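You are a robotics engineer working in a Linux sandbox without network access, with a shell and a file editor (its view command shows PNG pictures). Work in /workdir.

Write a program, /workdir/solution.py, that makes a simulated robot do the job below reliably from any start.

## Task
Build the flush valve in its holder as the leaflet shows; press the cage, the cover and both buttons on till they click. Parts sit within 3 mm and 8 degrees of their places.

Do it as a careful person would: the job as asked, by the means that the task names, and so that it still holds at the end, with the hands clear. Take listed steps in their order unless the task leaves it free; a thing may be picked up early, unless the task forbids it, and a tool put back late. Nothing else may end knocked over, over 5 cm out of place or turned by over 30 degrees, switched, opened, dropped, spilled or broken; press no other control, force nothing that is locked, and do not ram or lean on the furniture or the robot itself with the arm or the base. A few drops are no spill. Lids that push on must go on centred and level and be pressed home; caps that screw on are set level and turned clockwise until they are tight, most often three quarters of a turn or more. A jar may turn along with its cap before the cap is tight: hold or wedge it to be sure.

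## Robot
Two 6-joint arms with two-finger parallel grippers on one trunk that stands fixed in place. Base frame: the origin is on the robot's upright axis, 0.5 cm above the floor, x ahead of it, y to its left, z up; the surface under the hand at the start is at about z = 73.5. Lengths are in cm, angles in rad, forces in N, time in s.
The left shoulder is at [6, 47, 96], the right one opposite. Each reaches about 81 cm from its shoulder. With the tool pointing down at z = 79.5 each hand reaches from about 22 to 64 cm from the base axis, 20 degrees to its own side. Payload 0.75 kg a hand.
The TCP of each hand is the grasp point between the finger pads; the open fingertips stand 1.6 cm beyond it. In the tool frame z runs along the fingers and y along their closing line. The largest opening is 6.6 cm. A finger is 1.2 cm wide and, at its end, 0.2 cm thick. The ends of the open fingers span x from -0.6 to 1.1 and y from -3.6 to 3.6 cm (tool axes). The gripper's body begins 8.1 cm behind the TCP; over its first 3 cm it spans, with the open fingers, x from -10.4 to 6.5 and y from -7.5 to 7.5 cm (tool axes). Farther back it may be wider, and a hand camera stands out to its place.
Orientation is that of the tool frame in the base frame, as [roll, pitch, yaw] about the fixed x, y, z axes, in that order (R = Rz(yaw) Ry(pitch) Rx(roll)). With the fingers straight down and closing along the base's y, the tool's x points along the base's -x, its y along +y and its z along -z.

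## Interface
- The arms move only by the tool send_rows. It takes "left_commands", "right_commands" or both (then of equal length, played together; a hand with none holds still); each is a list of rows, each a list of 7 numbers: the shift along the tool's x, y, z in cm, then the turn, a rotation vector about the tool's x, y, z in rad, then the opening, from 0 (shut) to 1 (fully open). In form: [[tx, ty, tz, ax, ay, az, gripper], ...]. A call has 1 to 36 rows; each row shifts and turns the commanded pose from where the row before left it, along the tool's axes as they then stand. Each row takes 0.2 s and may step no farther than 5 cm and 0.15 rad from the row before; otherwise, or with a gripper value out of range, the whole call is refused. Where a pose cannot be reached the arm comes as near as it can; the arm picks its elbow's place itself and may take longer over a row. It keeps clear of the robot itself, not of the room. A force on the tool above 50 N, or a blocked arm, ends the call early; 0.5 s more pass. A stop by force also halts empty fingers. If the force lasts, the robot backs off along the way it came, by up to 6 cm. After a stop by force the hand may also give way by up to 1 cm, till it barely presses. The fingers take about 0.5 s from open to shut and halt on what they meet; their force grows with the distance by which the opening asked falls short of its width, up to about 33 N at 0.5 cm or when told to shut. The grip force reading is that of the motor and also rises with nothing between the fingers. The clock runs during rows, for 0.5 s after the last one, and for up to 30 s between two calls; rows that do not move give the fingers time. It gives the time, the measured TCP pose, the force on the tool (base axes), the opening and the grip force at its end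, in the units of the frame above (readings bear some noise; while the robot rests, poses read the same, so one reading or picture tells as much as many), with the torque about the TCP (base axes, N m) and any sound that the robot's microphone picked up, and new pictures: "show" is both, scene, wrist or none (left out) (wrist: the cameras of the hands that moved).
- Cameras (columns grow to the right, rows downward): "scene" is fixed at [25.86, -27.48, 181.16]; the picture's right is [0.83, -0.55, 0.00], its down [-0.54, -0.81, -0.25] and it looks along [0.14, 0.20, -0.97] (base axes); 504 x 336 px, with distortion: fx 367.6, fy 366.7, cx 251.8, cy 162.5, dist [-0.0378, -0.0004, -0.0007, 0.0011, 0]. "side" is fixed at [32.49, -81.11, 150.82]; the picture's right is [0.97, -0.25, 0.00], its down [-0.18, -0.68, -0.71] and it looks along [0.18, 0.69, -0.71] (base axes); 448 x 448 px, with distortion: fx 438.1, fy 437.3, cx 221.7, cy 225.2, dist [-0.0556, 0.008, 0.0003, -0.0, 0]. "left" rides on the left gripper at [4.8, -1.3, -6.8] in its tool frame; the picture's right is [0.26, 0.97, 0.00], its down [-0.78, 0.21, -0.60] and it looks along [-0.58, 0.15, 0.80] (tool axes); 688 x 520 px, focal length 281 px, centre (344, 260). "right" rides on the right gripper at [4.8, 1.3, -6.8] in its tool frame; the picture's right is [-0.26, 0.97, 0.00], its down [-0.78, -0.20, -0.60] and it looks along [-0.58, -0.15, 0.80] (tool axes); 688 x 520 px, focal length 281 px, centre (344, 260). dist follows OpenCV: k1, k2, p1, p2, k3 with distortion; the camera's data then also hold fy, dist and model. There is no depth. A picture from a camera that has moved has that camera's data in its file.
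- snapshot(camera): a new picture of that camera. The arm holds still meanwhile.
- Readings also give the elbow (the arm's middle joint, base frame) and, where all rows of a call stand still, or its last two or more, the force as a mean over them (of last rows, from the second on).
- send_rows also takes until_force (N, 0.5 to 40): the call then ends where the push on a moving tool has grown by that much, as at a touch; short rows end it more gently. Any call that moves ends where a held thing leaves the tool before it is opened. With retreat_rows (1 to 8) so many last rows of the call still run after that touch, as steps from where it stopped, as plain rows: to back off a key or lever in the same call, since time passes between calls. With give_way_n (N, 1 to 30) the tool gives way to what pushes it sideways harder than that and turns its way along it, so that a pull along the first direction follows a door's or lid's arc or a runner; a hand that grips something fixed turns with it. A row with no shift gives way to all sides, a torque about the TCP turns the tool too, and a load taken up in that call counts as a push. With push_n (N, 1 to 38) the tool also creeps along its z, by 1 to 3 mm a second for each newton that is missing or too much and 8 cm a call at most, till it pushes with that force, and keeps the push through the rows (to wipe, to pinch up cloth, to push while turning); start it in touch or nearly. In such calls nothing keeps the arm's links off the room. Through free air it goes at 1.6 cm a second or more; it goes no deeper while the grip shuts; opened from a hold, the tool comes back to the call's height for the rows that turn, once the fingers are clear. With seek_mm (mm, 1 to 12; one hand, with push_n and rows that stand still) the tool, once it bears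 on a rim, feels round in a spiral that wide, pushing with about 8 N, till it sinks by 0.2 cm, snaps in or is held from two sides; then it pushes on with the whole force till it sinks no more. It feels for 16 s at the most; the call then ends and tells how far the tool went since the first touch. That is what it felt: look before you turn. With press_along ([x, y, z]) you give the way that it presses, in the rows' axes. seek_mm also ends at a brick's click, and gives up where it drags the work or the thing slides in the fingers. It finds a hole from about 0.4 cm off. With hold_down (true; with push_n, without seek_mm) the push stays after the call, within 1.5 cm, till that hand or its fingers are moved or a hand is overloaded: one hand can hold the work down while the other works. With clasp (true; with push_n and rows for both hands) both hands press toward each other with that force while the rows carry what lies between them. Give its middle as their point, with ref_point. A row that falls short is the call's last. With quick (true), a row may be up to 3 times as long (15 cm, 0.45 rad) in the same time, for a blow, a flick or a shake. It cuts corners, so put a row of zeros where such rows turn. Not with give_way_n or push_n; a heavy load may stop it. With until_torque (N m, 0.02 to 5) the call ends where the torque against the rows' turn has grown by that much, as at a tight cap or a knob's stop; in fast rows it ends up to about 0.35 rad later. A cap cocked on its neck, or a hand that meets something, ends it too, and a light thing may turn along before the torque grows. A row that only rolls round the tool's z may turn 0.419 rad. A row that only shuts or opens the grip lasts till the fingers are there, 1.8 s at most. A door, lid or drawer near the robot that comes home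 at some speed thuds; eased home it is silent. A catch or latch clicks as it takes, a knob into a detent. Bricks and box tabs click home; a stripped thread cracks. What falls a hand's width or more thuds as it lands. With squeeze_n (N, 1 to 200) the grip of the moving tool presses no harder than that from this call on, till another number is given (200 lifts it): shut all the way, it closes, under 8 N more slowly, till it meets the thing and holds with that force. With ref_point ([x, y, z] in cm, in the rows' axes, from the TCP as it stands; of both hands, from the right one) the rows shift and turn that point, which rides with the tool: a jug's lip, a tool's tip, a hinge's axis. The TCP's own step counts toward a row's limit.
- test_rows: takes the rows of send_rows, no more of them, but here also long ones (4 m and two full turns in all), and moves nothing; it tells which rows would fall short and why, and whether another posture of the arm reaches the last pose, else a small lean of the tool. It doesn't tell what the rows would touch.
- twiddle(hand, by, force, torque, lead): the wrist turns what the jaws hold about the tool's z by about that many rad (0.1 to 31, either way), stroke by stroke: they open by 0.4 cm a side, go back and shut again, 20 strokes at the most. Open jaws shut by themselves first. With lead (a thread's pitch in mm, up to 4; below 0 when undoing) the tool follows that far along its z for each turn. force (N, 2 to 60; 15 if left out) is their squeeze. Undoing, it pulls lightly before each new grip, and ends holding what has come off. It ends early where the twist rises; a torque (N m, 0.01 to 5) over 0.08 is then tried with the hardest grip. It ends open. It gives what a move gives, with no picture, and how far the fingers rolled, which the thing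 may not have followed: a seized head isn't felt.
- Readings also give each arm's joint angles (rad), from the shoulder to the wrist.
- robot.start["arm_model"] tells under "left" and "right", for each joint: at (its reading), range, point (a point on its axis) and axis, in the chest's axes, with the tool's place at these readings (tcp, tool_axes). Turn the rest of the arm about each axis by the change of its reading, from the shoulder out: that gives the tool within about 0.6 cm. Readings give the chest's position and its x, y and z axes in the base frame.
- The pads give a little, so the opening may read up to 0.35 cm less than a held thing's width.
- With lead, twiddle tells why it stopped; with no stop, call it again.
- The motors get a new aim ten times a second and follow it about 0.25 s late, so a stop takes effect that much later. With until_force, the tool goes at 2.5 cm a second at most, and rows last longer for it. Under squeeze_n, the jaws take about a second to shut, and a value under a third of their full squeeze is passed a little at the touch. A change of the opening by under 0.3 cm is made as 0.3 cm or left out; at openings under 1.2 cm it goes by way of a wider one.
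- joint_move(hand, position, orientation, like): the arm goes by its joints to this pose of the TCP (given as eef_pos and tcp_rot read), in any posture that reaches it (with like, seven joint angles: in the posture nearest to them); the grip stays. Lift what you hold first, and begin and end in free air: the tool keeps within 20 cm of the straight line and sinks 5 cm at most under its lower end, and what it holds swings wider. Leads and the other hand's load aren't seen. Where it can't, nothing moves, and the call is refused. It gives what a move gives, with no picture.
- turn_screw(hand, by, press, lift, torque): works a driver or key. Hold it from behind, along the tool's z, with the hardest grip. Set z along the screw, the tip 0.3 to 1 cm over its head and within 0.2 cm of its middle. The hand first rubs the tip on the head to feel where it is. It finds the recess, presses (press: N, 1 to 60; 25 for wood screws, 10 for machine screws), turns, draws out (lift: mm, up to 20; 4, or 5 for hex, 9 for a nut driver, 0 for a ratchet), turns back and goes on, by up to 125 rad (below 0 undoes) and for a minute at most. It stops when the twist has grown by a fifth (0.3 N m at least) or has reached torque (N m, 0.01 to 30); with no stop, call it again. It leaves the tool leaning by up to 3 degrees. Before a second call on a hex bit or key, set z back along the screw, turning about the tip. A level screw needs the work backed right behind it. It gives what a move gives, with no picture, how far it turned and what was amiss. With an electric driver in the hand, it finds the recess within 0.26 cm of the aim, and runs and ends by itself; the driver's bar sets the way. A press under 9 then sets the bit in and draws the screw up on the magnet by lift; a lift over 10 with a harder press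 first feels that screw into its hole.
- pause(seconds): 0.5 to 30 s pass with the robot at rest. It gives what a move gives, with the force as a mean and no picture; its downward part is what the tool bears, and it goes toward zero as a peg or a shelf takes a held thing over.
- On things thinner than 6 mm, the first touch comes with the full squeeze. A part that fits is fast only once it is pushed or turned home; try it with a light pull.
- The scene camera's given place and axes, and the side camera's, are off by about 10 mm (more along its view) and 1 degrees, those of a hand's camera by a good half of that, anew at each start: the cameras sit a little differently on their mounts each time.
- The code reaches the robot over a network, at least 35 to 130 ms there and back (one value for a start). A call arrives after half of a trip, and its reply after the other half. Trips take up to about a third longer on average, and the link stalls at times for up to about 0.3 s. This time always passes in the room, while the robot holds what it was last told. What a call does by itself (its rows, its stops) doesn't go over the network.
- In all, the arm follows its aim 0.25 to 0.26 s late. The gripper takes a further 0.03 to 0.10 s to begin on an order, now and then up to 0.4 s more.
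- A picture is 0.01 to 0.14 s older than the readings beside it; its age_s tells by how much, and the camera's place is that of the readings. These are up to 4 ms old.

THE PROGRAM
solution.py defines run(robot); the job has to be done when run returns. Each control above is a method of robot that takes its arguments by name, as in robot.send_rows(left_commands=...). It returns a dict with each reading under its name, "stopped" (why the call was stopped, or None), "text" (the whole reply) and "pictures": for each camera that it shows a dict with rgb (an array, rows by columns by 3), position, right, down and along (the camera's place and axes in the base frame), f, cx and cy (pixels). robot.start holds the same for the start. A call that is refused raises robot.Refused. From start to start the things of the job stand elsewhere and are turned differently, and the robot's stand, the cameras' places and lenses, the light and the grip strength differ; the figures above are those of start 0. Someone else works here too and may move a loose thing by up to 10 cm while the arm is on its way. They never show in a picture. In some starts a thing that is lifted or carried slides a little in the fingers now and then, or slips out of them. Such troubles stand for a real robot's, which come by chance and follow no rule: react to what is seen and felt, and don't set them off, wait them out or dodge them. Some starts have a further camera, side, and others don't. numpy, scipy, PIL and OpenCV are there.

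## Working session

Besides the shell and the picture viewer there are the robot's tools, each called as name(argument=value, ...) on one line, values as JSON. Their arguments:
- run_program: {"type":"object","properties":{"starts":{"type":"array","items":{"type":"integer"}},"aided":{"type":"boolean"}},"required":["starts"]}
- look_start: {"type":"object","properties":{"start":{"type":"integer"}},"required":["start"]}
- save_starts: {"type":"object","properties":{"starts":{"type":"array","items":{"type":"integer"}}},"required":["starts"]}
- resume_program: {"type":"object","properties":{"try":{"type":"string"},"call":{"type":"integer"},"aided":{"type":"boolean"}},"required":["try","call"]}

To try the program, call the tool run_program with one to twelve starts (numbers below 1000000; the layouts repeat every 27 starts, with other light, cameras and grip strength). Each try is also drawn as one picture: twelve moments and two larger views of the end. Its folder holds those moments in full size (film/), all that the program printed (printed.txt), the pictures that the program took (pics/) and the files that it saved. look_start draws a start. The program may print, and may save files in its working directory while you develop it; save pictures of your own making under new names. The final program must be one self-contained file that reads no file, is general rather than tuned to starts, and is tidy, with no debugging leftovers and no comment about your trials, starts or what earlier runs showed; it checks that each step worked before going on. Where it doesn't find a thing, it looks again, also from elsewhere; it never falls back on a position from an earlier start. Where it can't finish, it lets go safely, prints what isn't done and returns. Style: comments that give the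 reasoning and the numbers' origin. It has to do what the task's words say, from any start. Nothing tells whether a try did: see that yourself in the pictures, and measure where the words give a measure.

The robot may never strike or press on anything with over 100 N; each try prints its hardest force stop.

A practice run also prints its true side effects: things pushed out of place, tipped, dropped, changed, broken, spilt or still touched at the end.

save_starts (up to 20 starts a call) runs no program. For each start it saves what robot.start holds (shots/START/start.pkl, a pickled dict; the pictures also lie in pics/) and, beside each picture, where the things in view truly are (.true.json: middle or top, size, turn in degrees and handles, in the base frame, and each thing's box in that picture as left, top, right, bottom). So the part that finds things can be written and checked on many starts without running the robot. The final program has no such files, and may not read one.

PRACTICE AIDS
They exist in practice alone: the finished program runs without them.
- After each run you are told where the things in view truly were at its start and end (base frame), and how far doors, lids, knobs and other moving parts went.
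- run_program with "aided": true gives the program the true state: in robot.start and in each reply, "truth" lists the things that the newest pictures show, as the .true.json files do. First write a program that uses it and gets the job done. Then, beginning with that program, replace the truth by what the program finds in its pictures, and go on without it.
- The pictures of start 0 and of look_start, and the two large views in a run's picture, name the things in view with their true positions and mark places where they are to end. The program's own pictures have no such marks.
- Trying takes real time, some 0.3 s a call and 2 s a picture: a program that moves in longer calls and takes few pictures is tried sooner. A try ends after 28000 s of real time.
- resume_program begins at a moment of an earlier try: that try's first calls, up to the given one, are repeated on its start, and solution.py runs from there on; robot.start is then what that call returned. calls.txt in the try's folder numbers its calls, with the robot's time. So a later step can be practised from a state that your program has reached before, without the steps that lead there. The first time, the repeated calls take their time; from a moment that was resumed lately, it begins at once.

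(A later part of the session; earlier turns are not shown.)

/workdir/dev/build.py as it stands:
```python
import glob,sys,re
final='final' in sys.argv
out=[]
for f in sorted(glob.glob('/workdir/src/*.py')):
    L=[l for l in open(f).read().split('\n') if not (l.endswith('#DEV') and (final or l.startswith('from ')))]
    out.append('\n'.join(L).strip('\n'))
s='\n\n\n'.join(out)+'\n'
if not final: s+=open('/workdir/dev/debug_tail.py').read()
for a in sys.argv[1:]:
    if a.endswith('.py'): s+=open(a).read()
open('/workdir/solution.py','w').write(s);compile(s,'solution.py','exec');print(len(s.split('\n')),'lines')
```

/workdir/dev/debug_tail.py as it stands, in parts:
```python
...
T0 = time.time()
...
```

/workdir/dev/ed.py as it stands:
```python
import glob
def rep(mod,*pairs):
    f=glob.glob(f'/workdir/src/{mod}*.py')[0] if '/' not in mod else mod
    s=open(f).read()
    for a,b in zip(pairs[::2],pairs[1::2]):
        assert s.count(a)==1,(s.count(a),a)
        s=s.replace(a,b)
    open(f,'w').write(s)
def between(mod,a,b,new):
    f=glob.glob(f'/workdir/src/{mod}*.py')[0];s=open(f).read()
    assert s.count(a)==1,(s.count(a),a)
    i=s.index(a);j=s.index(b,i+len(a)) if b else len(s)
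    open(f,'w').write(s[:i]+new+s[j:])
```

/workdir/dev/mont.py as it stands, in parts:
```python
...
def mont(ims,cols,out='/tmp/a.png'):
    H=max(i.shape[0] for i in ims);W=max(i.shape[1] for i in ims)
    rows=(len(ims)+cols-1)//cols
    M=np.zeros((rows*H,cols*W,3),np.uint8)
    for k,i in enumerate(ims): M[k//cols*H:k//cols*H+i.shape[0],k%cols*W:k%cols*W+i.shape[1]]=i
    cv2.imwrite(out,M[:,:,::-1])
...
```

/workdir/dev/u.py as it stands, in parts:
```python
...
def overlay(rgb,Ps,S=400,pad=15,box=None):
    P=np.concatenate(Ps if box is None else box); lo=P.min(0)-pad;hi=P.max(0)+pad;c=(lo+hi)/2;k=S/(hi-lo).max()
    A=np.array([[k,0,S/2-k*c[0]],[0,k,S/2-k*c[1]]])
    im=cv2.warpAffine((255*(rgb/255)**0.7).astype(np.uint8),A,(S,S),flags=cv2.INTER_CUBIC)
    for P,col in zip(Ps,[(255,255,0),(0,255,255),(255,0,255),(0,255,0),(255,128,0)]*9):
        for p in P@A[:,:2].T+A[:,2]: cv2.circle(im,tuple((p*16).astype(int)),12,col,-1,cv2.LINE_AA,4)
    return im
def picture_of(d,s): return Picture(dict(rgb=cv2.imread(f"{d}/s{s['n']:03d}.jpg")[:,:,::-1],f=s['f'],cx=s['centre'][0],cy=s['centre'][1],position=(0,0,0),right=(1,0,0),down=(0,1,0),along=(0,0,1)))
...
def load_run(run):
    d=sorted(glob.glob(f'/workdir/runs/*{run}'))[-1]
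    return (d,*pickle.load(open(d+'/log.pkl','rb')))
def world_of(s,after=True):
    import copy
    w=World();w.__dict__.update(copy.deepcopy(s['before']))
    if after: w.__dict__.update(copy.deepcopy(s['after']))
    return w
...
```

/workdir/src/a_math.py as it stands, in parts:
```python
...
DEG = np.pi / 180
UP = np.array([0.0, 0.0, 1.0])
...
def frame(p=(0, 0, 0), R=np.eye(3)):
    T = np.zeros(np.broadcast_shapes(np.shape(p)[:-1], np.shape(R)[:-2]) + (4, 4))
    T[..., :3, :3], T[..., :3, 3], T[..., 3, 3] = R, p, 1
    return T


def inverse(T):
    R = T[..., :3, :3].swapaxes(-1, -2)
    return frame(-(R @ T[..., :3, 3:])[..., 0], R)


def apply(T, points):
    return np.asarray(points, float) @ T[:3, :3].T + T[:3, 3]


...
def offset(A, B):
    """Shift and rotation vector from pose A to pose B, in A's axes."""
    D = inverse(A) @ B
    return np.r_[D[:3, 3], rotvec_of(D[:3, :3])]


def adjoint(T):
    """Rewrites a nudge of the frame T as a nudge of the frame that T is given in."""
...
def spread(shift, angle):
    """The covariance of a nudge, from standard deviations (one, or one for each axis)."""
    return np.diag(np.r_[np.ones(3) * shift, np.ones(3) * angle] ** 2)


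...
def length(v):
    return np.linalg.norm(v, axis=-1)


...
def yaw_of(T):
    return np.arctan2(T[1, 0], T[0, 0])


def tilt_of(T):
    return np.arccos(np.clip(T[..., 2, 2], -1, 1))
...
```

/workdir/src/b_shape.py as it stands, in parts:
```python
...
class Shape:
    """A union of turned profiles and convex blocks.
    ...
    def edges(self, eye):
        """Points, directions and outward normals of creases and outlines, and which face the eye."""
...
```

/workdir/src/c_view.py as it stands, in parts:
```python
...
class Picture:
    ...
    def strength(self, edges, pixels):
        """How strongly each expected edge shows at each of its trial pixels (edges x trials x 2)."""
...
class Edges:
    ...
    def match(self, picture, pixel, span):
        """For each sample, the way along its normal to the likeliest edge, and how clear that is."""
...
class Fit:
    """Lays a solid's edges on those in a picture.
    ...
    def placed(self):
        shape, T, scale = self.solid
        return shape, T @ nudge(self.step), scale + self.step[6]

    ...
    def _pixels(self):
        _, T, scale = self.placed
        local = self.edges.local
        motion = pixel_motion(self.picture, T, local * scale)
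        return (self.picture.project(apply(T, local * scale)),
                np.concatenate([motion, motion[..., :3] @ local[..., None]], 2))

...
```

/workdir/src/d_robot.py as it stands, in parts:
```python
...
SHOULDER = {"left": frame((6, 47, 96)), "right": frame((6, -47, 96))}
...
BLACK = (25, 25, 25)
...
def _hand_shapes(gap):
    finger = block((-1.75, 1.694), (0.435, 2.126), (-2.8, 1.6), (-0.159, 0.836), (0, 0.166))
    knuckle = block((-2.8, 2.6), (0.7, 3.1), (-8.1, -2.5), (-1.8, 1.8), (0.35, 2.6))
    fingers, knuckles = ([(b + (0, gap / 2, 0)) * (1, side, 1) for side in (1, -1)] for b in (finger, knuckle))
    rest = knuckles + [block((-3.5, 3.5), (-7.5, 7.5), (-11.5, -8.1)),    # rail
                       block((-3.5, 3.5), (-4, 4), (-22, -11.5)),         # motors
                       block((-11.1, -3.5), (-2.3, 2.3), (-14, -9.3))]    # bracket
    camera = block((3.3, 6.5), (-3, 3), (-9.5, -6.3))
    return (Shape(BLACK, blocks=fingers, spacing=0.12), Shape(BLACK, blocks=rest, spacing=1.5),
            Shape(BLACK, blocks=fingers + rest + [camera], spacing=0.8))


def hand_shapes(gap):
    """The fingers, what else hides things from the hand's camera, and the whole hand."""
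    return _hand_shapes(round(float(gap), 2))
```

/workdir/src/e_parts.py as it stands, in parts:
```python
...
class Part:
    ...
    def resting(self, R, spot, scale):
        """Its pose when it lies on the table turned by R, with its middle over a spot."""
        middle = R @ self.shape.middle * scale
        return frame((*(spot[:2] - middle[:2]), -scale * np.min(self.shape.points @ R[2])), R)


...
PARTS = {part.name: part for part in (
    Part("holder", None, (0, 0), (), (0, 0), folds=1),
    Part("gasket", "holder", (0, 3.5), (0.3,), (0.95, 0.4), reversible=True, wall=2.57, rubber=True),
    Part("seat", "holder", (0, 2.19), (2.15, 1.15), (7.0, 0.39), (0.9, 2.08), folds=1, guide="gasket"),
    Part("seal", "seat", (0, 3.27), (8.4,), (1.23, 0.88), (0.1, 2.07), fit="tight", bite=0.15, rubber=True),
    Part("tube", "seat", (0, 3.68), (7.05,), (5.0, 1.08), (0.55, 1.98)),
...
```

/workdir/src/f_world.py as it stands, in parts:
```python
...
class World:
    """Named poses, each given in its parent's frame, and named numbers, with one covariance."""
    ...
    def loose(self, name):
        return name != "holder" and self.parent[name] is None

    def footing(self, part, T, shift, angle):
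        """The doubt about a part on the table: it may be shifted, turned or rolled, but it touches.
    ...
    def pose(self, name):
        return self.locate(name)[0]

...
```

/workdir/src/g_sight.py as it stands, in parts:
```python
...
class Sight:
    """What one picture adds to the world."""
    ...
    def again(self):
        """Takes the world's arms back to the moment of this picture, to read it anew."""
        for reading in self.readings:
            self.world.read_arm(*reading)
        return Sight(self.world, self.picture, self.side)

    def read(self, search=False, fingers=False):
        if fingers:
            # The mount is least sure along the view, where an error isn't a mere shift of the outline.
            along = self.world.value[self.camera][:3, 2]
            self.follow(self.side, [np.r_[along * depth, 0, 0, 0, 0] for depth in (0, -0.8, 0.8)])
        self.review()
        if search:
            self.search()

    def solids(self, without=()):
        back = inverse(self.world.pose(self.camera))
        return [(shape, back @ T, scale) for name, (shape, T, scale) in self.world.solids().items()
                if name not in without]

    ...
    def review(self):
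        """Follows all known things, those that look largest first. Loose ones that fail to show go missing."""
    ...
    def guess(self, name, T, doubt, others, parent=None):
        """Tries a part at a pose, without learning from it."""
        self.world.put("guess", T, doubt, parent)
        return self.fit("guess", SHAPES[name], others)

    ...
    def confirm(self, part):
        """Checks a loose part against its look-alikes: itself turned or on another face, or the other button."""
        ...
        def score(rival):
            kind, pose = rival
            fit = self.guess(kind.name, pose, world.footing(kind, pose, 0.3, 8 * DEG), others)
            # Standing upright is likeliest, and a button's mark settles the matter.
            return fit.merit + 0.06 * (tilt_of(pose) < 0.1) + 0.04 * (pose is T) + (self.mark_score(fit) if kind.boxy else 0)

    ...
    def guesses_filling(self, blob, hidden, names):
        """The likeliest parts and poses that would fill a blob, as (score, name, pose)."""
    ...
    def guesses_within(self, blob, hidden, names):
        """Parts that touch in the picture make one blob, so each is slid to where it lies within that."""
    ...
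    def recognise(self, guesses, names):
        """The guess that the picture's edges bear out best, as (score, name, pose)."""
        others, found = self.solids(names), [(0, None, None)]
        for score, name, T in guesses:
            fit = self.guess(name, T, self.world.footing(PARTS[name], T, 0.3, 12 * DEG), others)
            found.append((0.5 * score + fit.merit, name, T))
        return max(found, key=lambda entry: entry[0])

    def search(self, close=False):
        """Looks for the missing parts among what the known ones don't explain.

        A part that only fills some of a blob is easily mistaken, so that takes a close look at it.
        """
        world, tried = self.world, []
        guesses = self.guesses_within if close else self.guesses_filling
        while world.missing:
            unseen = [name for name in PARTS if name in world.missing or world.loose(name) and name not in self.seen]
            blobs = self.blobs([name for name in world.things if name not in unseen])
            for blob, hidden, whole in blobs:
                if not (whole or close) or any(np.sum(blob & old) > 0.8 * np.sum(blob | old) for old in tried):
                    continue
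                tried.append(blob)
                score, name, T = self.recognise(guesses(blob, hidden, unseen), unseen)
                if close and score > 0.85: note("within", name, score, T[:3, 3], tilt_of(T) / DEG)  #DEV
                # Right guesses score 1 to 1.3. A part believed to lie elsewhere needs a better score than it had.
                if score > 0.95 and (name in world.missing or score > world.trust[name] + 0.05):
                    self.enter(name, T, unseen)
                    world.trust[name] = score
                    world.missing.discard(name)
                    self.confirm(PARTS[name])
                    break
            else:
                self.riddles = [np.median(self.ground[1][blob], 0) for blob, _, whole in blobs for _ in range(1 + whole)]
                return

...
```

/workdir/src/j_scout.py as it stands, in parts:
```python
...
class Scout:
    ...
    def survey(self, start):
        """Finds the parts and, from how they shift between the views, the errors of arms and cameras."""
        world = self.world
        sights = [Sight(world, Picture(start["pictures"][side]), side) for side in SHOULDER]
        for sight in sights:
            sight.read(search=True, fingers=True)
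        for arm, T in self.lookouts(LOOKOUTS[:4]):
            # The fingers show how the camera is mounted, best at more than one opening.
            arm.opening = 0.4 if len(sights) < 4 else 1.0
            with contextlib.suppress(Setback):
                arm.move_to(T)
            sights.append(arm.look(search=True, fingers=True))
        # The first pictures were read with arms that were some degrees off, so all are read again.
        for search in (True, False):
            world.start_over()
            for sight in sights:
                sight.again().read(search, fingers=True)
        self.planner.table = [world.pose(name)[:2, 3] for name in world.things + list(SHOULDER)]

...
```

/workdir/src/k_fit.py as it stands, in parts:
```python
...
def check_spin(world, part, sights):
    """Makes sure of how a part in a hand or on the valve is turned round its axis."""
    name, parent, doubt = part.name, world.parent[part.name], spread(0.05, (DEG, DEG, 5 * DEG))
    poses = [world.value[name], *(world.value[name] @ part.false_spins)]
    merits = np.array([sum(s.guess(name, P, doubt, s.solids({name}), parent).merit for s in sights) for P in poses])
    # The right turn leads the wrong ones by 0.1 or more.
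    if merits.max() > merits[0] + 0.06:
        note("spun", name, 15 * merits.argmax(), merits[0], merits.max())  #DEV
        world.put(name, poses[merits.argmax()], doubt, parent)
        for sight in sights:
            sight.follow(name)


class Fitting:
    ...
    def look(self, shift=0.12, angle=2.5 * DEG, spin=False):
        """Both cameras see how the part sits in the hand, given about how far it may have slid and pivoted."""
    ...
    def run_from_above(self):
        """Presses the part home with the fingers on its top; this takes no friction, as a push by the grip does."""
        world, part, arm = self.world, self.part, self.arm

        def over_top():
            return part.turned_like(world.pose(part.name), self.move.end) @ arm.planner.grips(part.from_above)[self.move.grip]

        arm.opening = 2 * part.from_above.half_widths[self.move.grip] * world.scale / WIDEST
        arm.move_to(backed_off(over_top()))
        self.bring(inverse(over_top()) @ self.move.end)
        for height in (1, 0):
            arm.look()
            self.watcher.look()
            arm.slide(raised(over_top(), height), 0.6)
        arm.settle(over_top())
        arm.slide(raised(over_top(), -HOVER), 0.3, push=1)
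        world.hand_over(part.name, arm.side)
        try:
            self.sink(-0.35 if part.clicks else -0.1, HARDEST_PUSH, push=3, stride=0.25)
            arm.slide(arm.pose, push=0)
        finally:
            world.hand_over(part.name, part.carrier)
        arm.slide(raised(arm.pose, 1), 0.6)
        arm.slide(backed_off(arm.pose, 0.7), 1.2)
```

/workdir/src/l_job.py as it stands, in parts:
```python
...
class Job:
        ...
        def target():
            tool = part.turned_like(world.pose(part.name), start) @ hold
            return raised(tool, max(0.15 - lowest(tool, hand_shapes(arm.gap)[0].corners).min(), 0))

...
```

View /tmp/a.png

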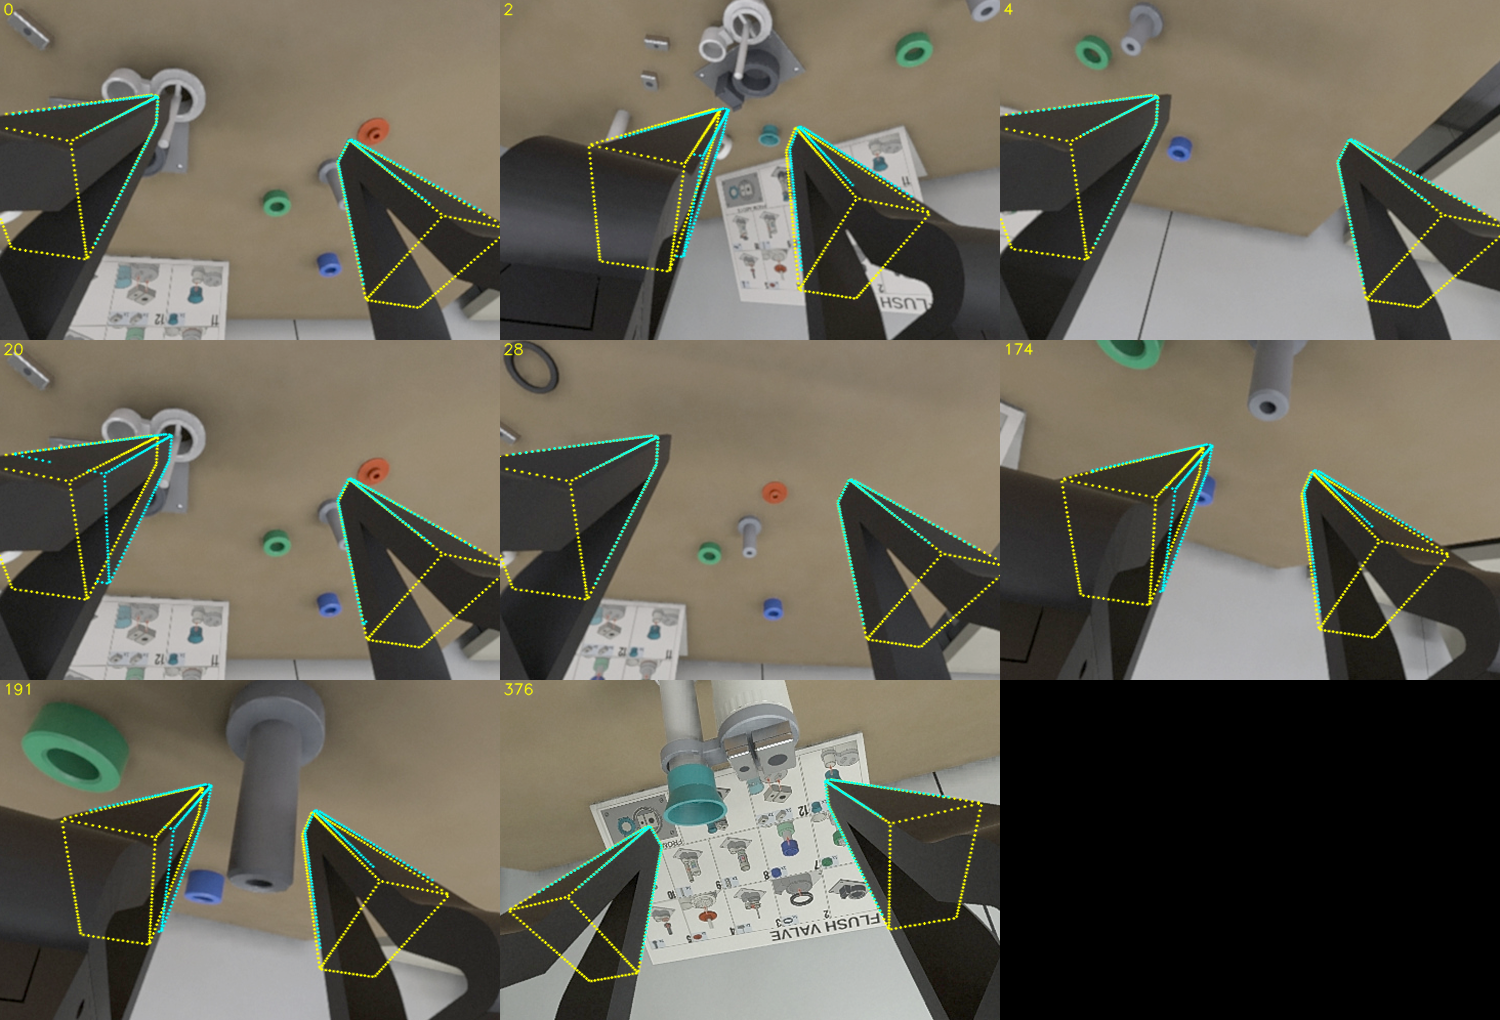

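```bash
cd /workdir && cat src/b_shape.py; ls runs | wc -l; ls runs/*/log.pkl | wc -l; ls shots | wc -l; du -sh runs
```

```text
from a_math import *  #DEV


# ---------------------------------------------------------------------------
# Solids: turned profiles and blocks, with their edges and a ray test.
# ---------------------------------------------------------------------------
BLOCK_FACES = [(0, 3, 2, 1), (4, 5, 6, 7), (0, 1, 5, 4), (1, 2, 6, 5), (2, 3, 7, 6), (3, 0, 4, 7)]
BLOCK_EDGES = [(*sorted(set(f) & set(g)), i, j)
               for (i, f), (j, g) in itertools.combinations(enumerate(BLOCK_FACES), 2)
               if set(f) & set(g)]


def block(xs, ys, zs, top_xs=None, top_ys=None, yaw=0.0):
    """The eight corners of a box whose top may differ from its foot."""
    corners = [(x[i], y[j], z) for x, y, z in ((xs, ys, zs[0]), (top_xs or xs, top_ys or ys, zs[1]))
               for i, j in ((0, 0), (1, 0), (1, 1), (0, 1))]
    return np.array(corners) @ rot_z(yaw).T


def ring(inner, outer, bottom, top, chamfer=0.0):
    """The profile of a tube; a chamfer breaks all four of its edges."""
    if not chamfer:
        return [(inner, bottom), (outer, bottom), (outer, top), (inner, top)]
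    c = chamfer
    return [(inner + c, bottom), (outer - c, bottom), (outer, bottom + c), (outer, top - c),
            (outer - c, top), (inner + c, top), (inner, top - c), (inner, bottom + c)]


class Shape:
    """A union of turned profiles and convex blocks.

    A profile is (x of its upright axis, corners (r, z) counter-clockwise).
    """

    def __init__(self, colour, profiles=(), blocks=(), spacing=0.25, shiny=False):
        self.colour = np.log(np.array(colour, float))
        self.shiny = shiny
        self.spacing = spacing
        creases, walls, segments, planes = [], [], [], []
        for x0, corners in profiles:
            a = np.array(corners, float)
            b = np.roll(a, -1, 0)
            normal = unit(np.c_[b[:, 1] - a[:, 1], a[:, 0] - b[:, 0]])
            for k, (r, z) in enumerate(a):
                if r > 0 or b[k, 0] > 0:
                    segments.append((x0, r, z, *b[k], *normal[k]))
                    count = int(abs(b[k, 1] - z) / spacing + 0.37)
                    walls += [(x0, *(a[k] + (b[k] - a[k]) * (i + 0.5) / count), *normal[k])
                              for i in range(count)]
                if r > 0:
                    count = max(12, int(2 * np.pi * r / spacing))
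                    angle = (np.arange(count) + 0.5 * k) * 2 * np.pi / count
                    out = np.c_[np.cos(angle), np.sin(angle), 0 * angle]
                    creases.append(np.stack(
                        [out * r + (x0, 0, z), np.cross(UP, out)]
                        + [out * n[0] + UP * n[1] for n in (normal[k - 1], normal[k])], 1))
        for v in blocks:
            normal = unit(np.array([np.cross(v[c] - v[a], v[d] - v[b]) for a, b, c, d in BLOCK_FACES]))
            middle = v[np.array(BLOCK_FACES)].mean(1)
            normal *= np.sign(np.sum(normal * (middle - v.mean(0)), 1))[:, None]
            planes.append(np.c_[normal, np.sum(normal * middle, 1)])
            for a, b, i, j in BLOCK_EDGES:
                count = int(length(v[b] - v[a]) / spacing + 0.37)
                rows = np.tile([v[a], unit(v[b] - v[a]), normal[i], normal[j]], (count, 1, 1))
                rows[:, 0] += np.outer((np.arange(count) + 0.5) / max(count, 1), v[b] - v[a])
                creases.append(rows)
        # Each crease sample holds its point, its direction and both faces' normals.
        self.creases = np.concatenate(creases)
        self.walls = np.array(walls).reshape(-1, 5)
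        self.segments = np.array(segments).reshape(-1, 7)
        self.planes = np.array(planes).reshape(-1, 6, 4)
        self.corners = np.array(blocks).reshape(-1, 3)
        self.points = self.creases[:, 0]
        self.middle = (self.points.min(0) + self.points.max(0)) / 2
        self.radius = length(self.points - self.middle).max() + spacing
        self.height = self.points[:, 2].max()

    def skin(self):
        """Points on the edges, the turned walls and the blocks' faces, for keeping clear of the solid."""
        x0, r, z = self.walls.T[:3, :, None]
        angle = np.arange(24) * 15 * DEG
        walls = np.stack([x0 + r * np.cos(angle), r * np.sin(angle), z + 0 * angle], -1)
        faces = [np.linspace(*np.linspace((a, d), (b, c), int(length(b - a) / 1.5) + 2, axis=1),
                             int(length(d - a) / 1.5) + 2)[1:-1, 1:-1]
                 for a, b, c, d in self.corners.reshape(-1, 8, 3)[:, BLOCK_FACES].reshape(-1, 4, 3)]
        points = np.concatenate([p.reshape(-1, 3) for p in (self.points, walls, *faces)])
        # Of the points in each 7 mm cube, the outermost is kept.
        points = points[np.argsort(-length(points - self.middle))]
        return points[np.unique(np.round(points / 0.7), axis=0, return_index=True)[1]]

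    def distance(self, poses, points):
        """For each pose of this solid's blocks, the least distance of the points (below 0: inside).

        The farthest face plane of a block stands for the distance, which errs on the safe side.
        """
        points = np.c_[points, np.ones(len(points))].T.astype(np.float32)
        planes = self.planes.transpose(1, 0, 2).reshape(-1, 4) * (1, 1, 1, -1)
        return np.array([(moved @ points).reshape(6, -1).max(0).min(initial=99)
                         for moved in (planes @ inverse(poses)).astype(np.float32)])

    def edges(self, eye):
        """Points, directions and outward normals of creases and outlines, and which face the eye."""
        point, along, n1, n2 = self.creases.transpose(1, 0, 2)
        front1, front2 = (np.sum(n * (eye - point), 1) > 0 for n in (n1, n2))
        found = [(point, along, n1 * front1[:, None] + n2 * front2[:, None], front1 | front2)]
        # A turned wall's outline lies where its normal is square to the line of sight.
        x0, r, z, nr, nz = self.walls.T
        cosine = (r - nz / nr * (eye[2] - z)) / (np.hypot(eye[0] - x0, eye[1]) + 1e-9)
        for side in (-1, 1):
            angle = np.arctan2(eye[1], eye[0] - x0) + side * np.arccos(np.clip(cosine, -1, 1))
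            c, s = np.cos(angle), np.sin(angle)
            found.append((np.c_[x0 + r * c, r * s, z], np.c_[-nz * c, -nz * s, nr],
                          np.c_[nr * c, nr * s, nz], (np.abs(cosine) < 0.98) & (nr > 0)))
        return [np.concatenate(column) for column in zip(*found)]

    def cast(self, eye, rays):
        """How far along each ray (in its own lengths) it meets the solid, and the normal there."""
        reach, normal = np.full(len(rays), np.inf), np.zeros((len(rays), 3))
        to_middle = self.middle - eye
        near = np.flatnonzero(to_middle @ to_middle - np.maximum(unit(rays) @ to_middle, 0) ** 2
                              < self.radius ** 2)
        for cast, faces in ((self._cast_turned, self.segments), (self._cast_blocks, self.planes)):
            if len(near) and len(faces):
                with np.errstate(divide="ignore", invalid="ignore"):
                    t, n = cast(eye, rays[near])
                closer = t < reach[near]
                reach[near[closer]], normal[near[closer]] = t[closer], n[closer]
        return reach, normal

    def _cast_turned(self, eye, rays):
        dx, dy, dz = np.ascontiguousarray(rays.T)
        flat = dx * dx + dy * dy
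        best, which = np.full(len(rays), np.inf), np.zeros(len(rays), int)
        for k, (x0, r0, z0, r1, z1, nr, nz) in enumerate(self.segments):
            ex, ey, ez = eye[0] - x0, eye[1], eye[2]
            b, c = ex * dx + ey * dy, ex * ex + ey * ey
            if abs(nr) < 1e-6:
                if nz * (ez - z0) <= 0:
                    continue
                t = (z0 - ez) / dz
                square = (flat * t + 2 * b) * t + c
                within = (square - r0 * r0) * (square - r1 * r1) <= 0
            else:
                slope = (r1 - r0) / (z1 - z0)
                r_eye = r0 + slope * (ez - z0)
                a, b = flat - (slope * dz) ** 2, b - r_eye * slope * dz
                # Of the cone's two roots, the one where the ray enters the material.
                t = (-b - np.sign(nr) * np.sqrt(b * b - a * (c - r_eye * r_eye))) / a
                z = ez + t * dz
                within = (z - z0) * (z - z1) <= 0
            hit = within & (t > 0) & (t < best)
            best[hit], which[hit] = t[hit], k
        x0, nr, nz = self.segments[which][:, [0, 5, 6]].T
        out = unit(np.c_[eye[0] - x0 + best * dx, eye[1] + best * dy])
        return best, np.c_[out * nr[:, None], nz]

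    def _cast_blocks(self, eye, rays):
        best, normal = np.full(len(rays), np.inf), np.zeros((len(rays), 3))
        for planes in self.planes:
            slope = planes[:, :3] @ rays.T
            t = (planes[:, 3] - planes[:, :3] @ eye)[:, None] / slope
            entries = np.where(slope < 0, t, -np.inf)
            entry = entries.max(0)
            hit = (entry > 0) & (entry < np.where(slope >= 0, t, np.inf).min(0)) & (entry < best)
            best[hit], normal[hit] = entry[hit], planes[entries[:, hit].argmax(0), :3]
        return best, normal
115
108
14
14G	runs
```

```bash
cd /workdir && ls runs/025_start162/pics | head -5; cat runs/025_start162/pics/$(ls runs/025_start162/pics | grep json | head -1); df -h /workdir | tail -1; cat > /tmp/t7.py <<'E'
from u import *
out={}
for d in sorted(glob.glob('/workdir/runs/0*'))[-75:]:
    if not os.path.exists(d+'/log.pkl'): continue
    try: S,C=pickle.load(open(d+'/log.pkl','rb'))
    except Exception as e: print(d,e);continue
    if len(S)<45: continue
    keep=[dict(s,before=None,after=None,pix=None,truth=None,gap=s['before']['gap']) for s in S[:10]+S[30::max(1,(len(S)-30)//14)]]
    out[d]=(keep,S[0]['before'],{h:[S[n]['after']['value'][h+' camera'] for n in (29,-1)] for h in SHOULDER},[(c[0],c[1],c[2],c[3]) for c in C[:6]])
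    print(d[-12:],*[out[d][2][h][1][:3,3]-out[d][2][h][0][:3,3] for h in SHOULDER]) if max(length(out[d][2][h][1][:3,3]-out[d][2][h][0][:3,3]) for h in SHOULDER)>.08 else 0
print(len(out));pickle.dump(out,open('/tmp/fing.pkl','wb'))
E
dev/py /tmp/t7.py
```

```text
000_left.json
000_left.png
000_right.json
000_right.png
000_scene.json
{"position": [29.25, 8.52, 106.93], "right": [-0.2501, 0.9679, 0.0218], "down": [0.7852, 0.1897, 0.5894], "along": [0.5663, 0.1646, -0.8076], "f": 281.2, "cx": 344.0, "cy": 260.0, "age_s": 0.027}/dev/vda        252G   16G   66G  20% /
024_start143 [ 0.19 -0.13 -0.27] [-0.    0.02  0.03]
75
```

```bash
cd /workdir && cat > /tmp/t8.py <<'E'
from u import *
import copy
out=pickle.load(open('/tmp/fing.pkl','rb'));res=[]
for d in sorted(out)[int(sys.argv[1])::2]:
    keep,b0,ends,C=out[d]
    for k,h in enumerate(SHOULDER):
        true=ends[h][1]
        if d.endswith('143') and h=='left': true=frame((5.15,-1.61,-7.86),true[:3,:3])
        M=frame((4.8,-1.3 if h=='left' else 1.3,-6.8),true[:3,:3])
        for n in (k,k+2):
            s=keep[n];pic=picture_of(d,s);sh=copy.copy(hand_shapes(s['gap'][h])[0]);sh.creases=sh.creases[sh.creases[:,0,2]>-2.5]
            A=adjoint(M);prior=np.zeros((7,7));prior[:6,:6]=A@spread((.35,.35,.7),.4*DEG)@A.T
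            rows=[]
            for depth in (0,-.8,.8,-1.6,1.6):
                f=Fit(pic,(sh,inverse(M),1),[],-UP,prior,np.r_[M[:3,2]*depth,0,0,0,0])
                st=np.maximum(pic.strength(f.edges,f._pixels()[0][:,None]),0)[:,0];say=f.edges.weight*(1-f.edges.either_way)
                rows.append((length(inverse(f.placed[1])[:3,3]-true[:3,3]),f.merit,f.support,say@st/say.sum()))
            res.append((d[-12:],h,n//2,np.array(rows),(true[:3,3]-M[:3,3])@M[:3,:3]))
pickle.dump(res,open(f'/tmp/fr{sys.argv[1]}.pkl','wb'))
E
(timeout 570 dev/py /tmp/t8.py 0 > /tmp/o0 2>&1 &  timeout 570 dev/py /tmp/t8.py 1 > /tmp/o1 2>&1; wait); cat /tmp/o0 /tmp/o1; cat > /tmp/t9.py <<'E'
from u import *
res=sum((pickle.load(open(f'/tmp/fr{k}.pkl','rb')) for k in (0,1)),[])
E=np.array([r[4] for r in res]);print('mount error',E.mean(0),E.std(0),np.abs(E).max(0))
for g in (0,1):
  for starts in (3,5):
    for name,fn in dict(merit=lambda r:r[:,1],strength=lambda r:np.log(r[:,3])).items():
        m=[]
        for d,h,n,rows,e in res:
            if n!=g: continue
            rows=rows[:starts];ok=rows[:,0]<.2;v=fn(rows)
            m.append((-9 if not ok.any() else 9 if ok.all() else v[ok].max()-v[~ok].max(),d,h[0]))
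        m.sort();print(g,starts,name,[(round(float(a),2),b[4:],c) for a,b,c in m[:6]])
E
dev/py /tmp/t9.py
```

```text
mount error [0.01 0.05 0.01] [0.35 0.32 0.65] [0.96 0.82 1.84]
0 3 merit [(-9.0, '_start82', 'l'), (-9.0, '_start87', 'l'), (-9.0, 'start146', 'r'), (0.05, 'start143', 'l'), (0.08, 'start116', 'l'), (0.08, 'start116', 'l')]
0 3 strength [(-9.0, '_start82', 'l'), (-9.0, '_start87', 'l'), (-9.0, 'start146', 'r'), (0.13, 'start116', 'l'), (0.13, 'start116', 'l'), (0.14, 'start162', 'l')]
0 5 merit [(0.05, 'start143', 'l'), (0.08, 'start116', 'l'), (0.08, 'start116', 'l'), (0.1, '_start35', 'l'), (0.1, '_start35', 'l'), (0.12, '_start89', 'l')]
0 5 strength [(0.11, 'start163', 'l'), (0.13, 'start116', 'l'), (0.13, 'start116', 'l'), (0.14, 'start162', 'l'), (0.14, '_start89', 'l'), (0.19, 'start115', 'l')]
1 3 merit [(-9.0, '_start81', 'l'), (-9.0, 'start146', 'r'), (0.18, '_start39', 'r'), (0.19, '_start39', 'r'), (0.19, '_start87', 'l'), (0.23, 'start109', 'l')]
1 3 strength [(-9.0, '_start81', 'l'), (-9.0, 'start146', 'r'), (0.14, '_start92', 'l'), (0.16, '_start35', 'l'), (0.22, '_start60', 'r'), (0.23, '_start54', 'l')]
1 5 merit [(0.1, 'start135', 'l'), (0.12, 'start141', 'l'), (0.13, '_start86', 'l'), (0.13, '_start86', 'l'), (0.17, 'start144', 'l'), (0.19, '_start39', 'r')]
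1 5 strength [(-0.01, 'start141', 'l'), (0.04, 'start144', 'l'), (0.05, '_start86', 'l'), (0.06, '_start86', 'l'), (0.14, '_start92', 'l'), (0.15, 'start135', 'l')]
```

```bash
cd /workdir && cat > /tmp/e1.py <<'E'
from ed import *
rep('d_','''    return (Shape(BLACK, blocks=fingers, spacing=0.12), Shape(BLACK, blocks=rest, spacing=1.5),
            Shape(BLACK, blocks=fingers + rest + [camera], spacing=0.8))
''','''    tips = Shape(BLACK, blocks=fingers, spacing=0.12)
    # The fingers' roots lie inside the knuckles, and show no edges.
    tips.creases = tips.creases[tips.points[:, 2] > -2.5]
    return tips, Shape(BLACK, blocks=rest, spacing=1.5), Shape(BLACK, blocks=fingers + rest + [camera], spacing=0.8)
''')
rep('g_','for depth in (0, -0.8, 0.8)])','for depth in (0, -0.8, 0.8, -1.6, 1.6)])',
'''        self.review()
        if search:
            self.search()
''','''        doubted = set(self.world.missing)
        self.review()
        if search:
            # What failed to show from one side and shows from another may lie on another face than believed.
            for name in sorted(doubted & self.seen):
                self.confirm(PARTS[name])
            self.search()
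''',
'''        guesses = self.guesses_within if close else self.guesses_filling
''','',
'''                score, name, T = self.recognise(guesses(blob, hidden, unseen), unseen)
''','''                guesses = self.guesses_filling(blob, hidden, unseen) + (self.guesses_within(blob, hidden, unseen) if close else [])
                score, name, T = self.recognise(guesses, unseen)
''',
'A part that only fills some of a blob is easily mistaken, so that takes a close look at it.',
'A part that is partly hidden, or only fills some of a blob, is easily mistaken; that takes a close look.')
rep('j_','''        # The first pictures were read with arms that were some degrees off, so all are read again.
''','''        # The first pictures were read with arms that were some degrees off, so all are read again;
        # first those with half-open fingers, whose outline is the hardest to mistake.
''','''            for sight in sights:
                sight.again()''','''            for sight in sights[2:] + sights[:2]:
                sight.again()''')
rep('l_','''        arm.look()
        if part.name in world.missing or length(offset(arm.pose, target())[:3]) > 1:
''','''        if arm.look().fits[part.name].merit < 0.4:
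            arm.sight.confirm(part)
        if part.name in world.missing or length(offset(arm.pose, target())) > 1:
''')
E
dev/py /tmp/e1.py; cat > /tmp/t10.py <<'E'
from u import *
import re,collections,g_sight,f_world
foot=World.footing
def run(d,s,part,lift):
    w=world_of(s,False)
    if not w.loose(part): return
    sg=Sight(w,picture_of(d,s),s['camera'].split()[0]);sg.review();T0=w.pose(part)
    if part in w.missing: return
    P=PARTS[part];others=sg.solids({part}|w.missing);out=[]
    for l in lift:
        sc=[]
        for rest in P.rests:
            T=P.resting(rest,apply(T0,P.shape.middle*w.scale),w.scale)
            f=sg.guess(part,T,w.footing(P,T,.3,8*DEG)+spread(l,0),others);sc.append(f.merit)
        out.append(sc)
    print(d[-12:],s['n'],round(tilt_of(T0)/DEG),np.array(out).ravel(),flush=True)
for d in sorted(glob.glob('/workdir/runs/02[2345]_*')):
    S,C=pickle.load(open(d+'/log.pkl','rb'));want=False
    for l in open(d+'/log.txt'):
        if ' plan seal' in l: want=True
        m=re.match(r'\d+ #(\d+)',l)
        if m and want: want=False;run(d,S[int(m[1])],'seal',(0,.1,.2))
E
timeout 560 dev/py /tmp/t10.py
```

```text
022_start108 60 0 [0.6  0.14 0.72 0.32 0.82 0.68]
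022_start114 60 0 [0.9  0.51 0.9  0.33 0.9  0.79]
022_start115 60 0 [0.85 0.14 0.88 0.19 0.88 0.51]
022_start117 63 0 [0.88 0.13 0.88 0.22 0.88 0.37]
/022_start84 60 0 [0.84 0.04 0.84 0.19 0.84 0.32]
/022_start86 77 0 [0.9  0.08 0.9  0.34 0.9  0.35]
/022_start88 60 0 [0.85 0.07 0.85 0.15 0.86 0.45]
/022_start91 62 0 [0.87 0.14 0.87 0.23 0.87 0.46]
/022_start94 60 0 [0.89 0.17 0.9  0.12 0.9  0.35]
023_start116 81 0 [0.89 0.03 0.89 0.29 0.9  0.56]
023_start118 60 0 [0.89 0.14 0.89 0.23 0.89 0.27]
023_start119 60 0 [0.88 0.04 0.88 0.16 0.88 0.71]
023_start120 60 0 [0.91 0.18 0.91 0.29 0.91 0.79]
023_start121 78 0 [0.9  0.04 0.91 0.49 0.91 0.81]
023_start135 60 0 [0.89 0.07 0.89 0.06 0.89 0.65]
023_start136 60 0 [0.91 0.06 0.91 0.16 0.91 0.77]
023_start137 60 0 [0.91 0.07 0.91 0.27 0.91 0.25]
023_start138 60 0 [0.87 0.2  0.88 0.07 0.87 0.69]
023_start139 60 0 [0.9  0.06 0.9  0.33 0.9  0.73]
023_start140 60 0 [0.9  0.07 0.9  0.26 0.9  0.43]
023_start141 86 0 [ 0.88 -0.    0.88  0.31  0.88  0.39]
024_start120 60 0 [0.9  0.1  0.9  0.31 0.9  0.55]
024_start139 60 0 [0.87 0.13 0.87 0.04 0.87 0.31]
024_start142 69 1 [0.88 0.01 0.9  0.28 0.89 0.68]
024_start144 60 0 [0.91 0.13 0.91 0.26 0.91 0.62]
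024_start145 60 0 [0.88 0.14 0.89 0.22 0.89 0.55]
024_start146 78 0 [0.89 0.17 0.89 0.15 0.89 0.46]
024_start147 60 0 [0.9  0.1  0.9  0.13 0.9  0.48]
025_start120 60 0 [0.91 0.18 0.91 0.24 0.91 0.34]
025_start139 60 0 [0.89 0.13 0.89 0.13 0.9  0.36]
025_start147 60 0 [0.91 0.11 0.91 0.13 0.91 0.27]
025_start148 78 0 [ 0.85 -0.01  0.85  0.24  0.85  0.78]
025_start162 61 180 [0.62 0.78 0.76 0.78 0.85 0.79]
025_start163 60 0 [0.9  0.06 0.9  0.22 0.9  0.66]
025_start163 63 0 [0.89 0.25 0.89 0.22 0.89 0.41]
025_start164 60 0 [0.85 0.   0.85 0.18 0.85 0.71]
025_start165 60 0 [0.87 0.35 0.87 0.34 0.87 0.63]
```

```bash
cd /workdir && cat > /tmp/e2.py <<'E'
from ed import *
rep('g_','''            fit = self.guess(kind.name, pose, world.footing(kind, pose, 0.3, 8 * DEG), others)
''','''            # The filter has bent the camera's place by a millimetre or two to suit what it believes.
            fit = self.guess(kind.name, pose, world.footing(kind, pose, 0.3, 8 * DEG) + spread(0.15, 0), others)
''')
E
dev/py /tmp/e2.py; grep -l DROP runs/*/log.txt | cut -c6-8 | uniq -c; cat > /tmp/t11.py <<'E'
from u import *
import re,collections,g_sight
cnt=0
for d in sorted(glob.glob('/workdir/runs/02[1235]_*'))[int(sys.argv[1])::2]:
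    S,C=pickle.load(open(d+'/log.pkl','rb'));want=None;L=open(d+'/log.txt').read().split('\n')
    for i,l in enumerate(L):
        m=re.match(r'\d+ plan (.*?) (left|right)',l)
        if m and m[1] in PARTS: want=m[1]
        m=re.match(r'\d+ #(\d+)',l)
        if m and want:
            part,want=want,None;s=S[int(m[1])];w=world_of(s,False)
            if not w.loose(part): continue
            sg=Sight(w,picture_of(d,s),s['camera'].split()[0]);sg.review();f=sg.fits[part];said=[]
            g_sight.note=lambda *a:said.append([round(x,2) if isinstance(x,float) else x for x in a])
            sg.confirm(PARTS[part]);cnt+=1
            old=[x for x in L[i+1:i+3] if ' confirm' in x]
            if said or old: print(d[-12:],s['n'],*sum(said,[]),'| was:',*old,flush=True)
print(cnt)
E
(timeout 1700 dev/py /tmp/t11.py 0 > /tmp/o0 2>&1 &  timeout 1700 dev/py /tmp/t11.py 1 > /tmp/o1 2>&1; wait); cat /tmp/o0 /tmp/o1
```

```text
      6 021
021_start110 263 confirm small button 90.14 0.62 small button 180.0 0.76 | was: 808 confirm small button 90.14 0.61 small button 180.00 0.75
021_start110 264 confirm small button 179.75 0.54 small button 90.0 0.99 | was: 810 confirm small button 179.74 0.51 small button 90.00 0.99
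021_start110 265 confirm small button 90.02 0.68 small button 0.0 0.69 | was: 812 confirm small button 90.00 0.71 small button 109.05 0.72
021_start110 266 | was: 814 confirm small button 108.87 0.56 small button 90.00 0.62
/022_start86 43 confirm seat 0.12 0.73 seat 0.12 0.74 | was:
023_start119 208 confirm small button 89.98 0.7 small button 0.0 1.29 | was: 564 confirm small button 89.98 0.70 small button 0.00 1.30
025_start162 61 confirm seal 179.83 0.84 seal 0.0 0.9 | was:
238
021_start109 201 confirm big button 0.06 0.74 small button 180.0 0.97 | was: 567 confirm big button 0.06 0.74 small button 180.00 0.97
021_start109 203 confirm big button 0.47 0.58 big button 180.0 1.01 | was: 572 confirm big button 0.46 0.59 big button 180.00 1.01
021_start111 229 confirm big button 0.07 0.7 big button 180.0 0.93 | was: 678 confirm big button 0.08 0.69 big button 180.00 0.94
021_start111 234 confirm big button 92.56 0.54 small button 90.0 0.81 | was: 696 confirm big button 92.66 0.48 small button 90.00 0.80
021_start111 236 confirm big button 92.88 0.48 small button 0.0 0.81 | was: 700 confirm big button 92.88 0.43 small button 0.00 0.83
021_start111 238 confirm big button 93.04 0.49 small button 90.0 0.81 | was: 704 confirm big button 93.06 0.48 small button 90.00 0.82
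021_start111 240 confirm big button 93.06 0.53 small button 0.0 0.78 | was: 708 confirm big button 93.08 0.51 small button 0.00 0.74
021_start111 242 confirm big button 93.13 0.68 small button 90.0 0.8 | was: 712 confirm big button 93.15 0.66 small button 90.00 0.67
021_start111 244 confirm big button 93.2 0.56 small button 0.0 0.73 | was: 716 confirm big button 93.21 0.53 small button 0.00 0.74
021_start111 268 confirm small button 179.62 0.46 small button 0.0 1.2 | was: 774 confirm small button 179.59 0.46 small button 0.00 1.20
021_start111 279 confirm small button 0.38 0.61 small button 90.0 1.16 | was: 819 confirm small button 0.39 0.60 small button 90.00 1.17
023_start135 226 confirm small button 90.45 0.67 small button 0.0 1.08 | was: 627 confirm small button 90.45 0.63 small button 0.00 1.11
254
```

```bash
cd /workdir && cat > /tmp/t12.py <<'E'
from u import *
d,S,C=load_run('022_start86');s=S[43];w=world_of(s,False);part=PARTS['seat']
sg=Sight(w,picture_of(d,s),s['camera'].split()[0]);sg.review();T=w.pose('seat');others=sg.solids({'seat'});ims=[]
print(yaw_of(T)/DEG,s['truth']['valve seat']['yaw'])
for l in (0,.15):
    fs=[sg.guess('seat',P,w.footing(part,P,.3,8*DEG)+spread(l,0),others) for P in [T,*(T@part.false_spins)]]
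    print(np.array([f.merit for f in fs]),np.array([f.step[5]/DEG for f in fs]).round())
    ims+=[overlay(sg.picture.rgb,[f._pixels()[0]],380) for f in (fs[0],max(fs[1:],key=lambda f:f.merit))]
mont(ims,4)
E
dev/py /tmp/t12.py
```

```text
-101.57818683136097 69.0
[0.63 0.59 0.61 0.56 0.55 0.56 0.58 0.59 0.6  0.59 0.6  0.67 0.67 0.65 0.63 0.62 0.58 0.57 0.6  0.59 0.58 0.58 0.57 0.59] [-1.  2. -2.  0.  1.  0. -0. -0. -0.  1. -0.  4. -5.  1. -3. -1. -0.  1. -1. -0. -2.  1.  2.  2.]
[0.63 0.59 0.61 0.56 0.55 0.56 0.58 0.59 0.59 0.6  0.6  0.68 0.67 0.65 0.64 0.61 0.57 0.57 0.6  0.59 0.58 0.58 0.57 0.59] [-1.  3. -2.  0.  1.  0. -0. -0.  0.  1.  0.  5. -5.  1. -4. -1. -0.  1. -1. -0. -2.  1.  2.  2.]
```

View /tmp/a.png

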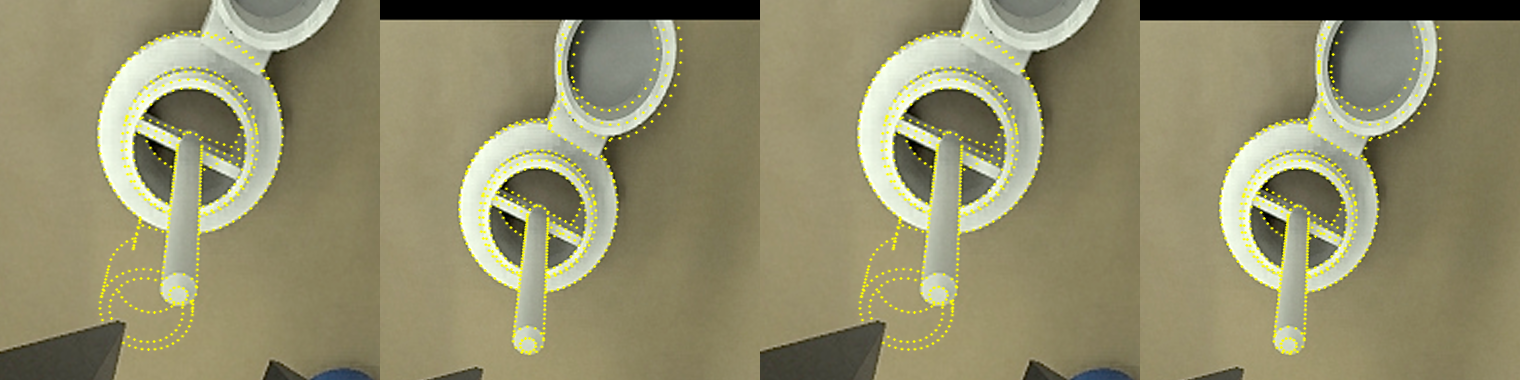

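```bash
cd /workdir && cat > /tmp/t13.py <<'E'
from u import *
import g_sight
g_sight.note=print
d,S,C=load_run('025_start162')
for n in (60,63,64,81):
    s=S[n];w=world_of(s,False);sg=Sight(w,picture_of(d,s),s['camera'].split()[0]);t=time.time();sg.read(True);sg.search(True);print(n,w.missing,w.pose('seal')[:3,3],tilt_of(w.pose('seal'))/DEG,time.time()-t)
E
dev/py /tmp/t13.py; python3 dev/build.py; cp -r src bak/src_026
```

```text
confirm seal 179.8306376616945 0.7970805971263113 seal 0.0 0.856015915634512
60 set() [20.9  15.65  0.  ] 0.07669156775012113 0.2530369758605957
within seal 1.1046642120240446 [19.81 17.13  0.  ] 0.0
63 set() [19.64 17.19  0.  ] 0.1274958576332136 0.6494252681732178
64 {'seal'} [20.47 16.96  4.17] 178.20096671708123 1.9927453994750977
within seal 1.148619379730775 [19.8 17.1  0. ] 0.0
81 set() [19.63 17.16  0.  ] 0.10056589858115024 0.7835118770599365
2425 lines
```

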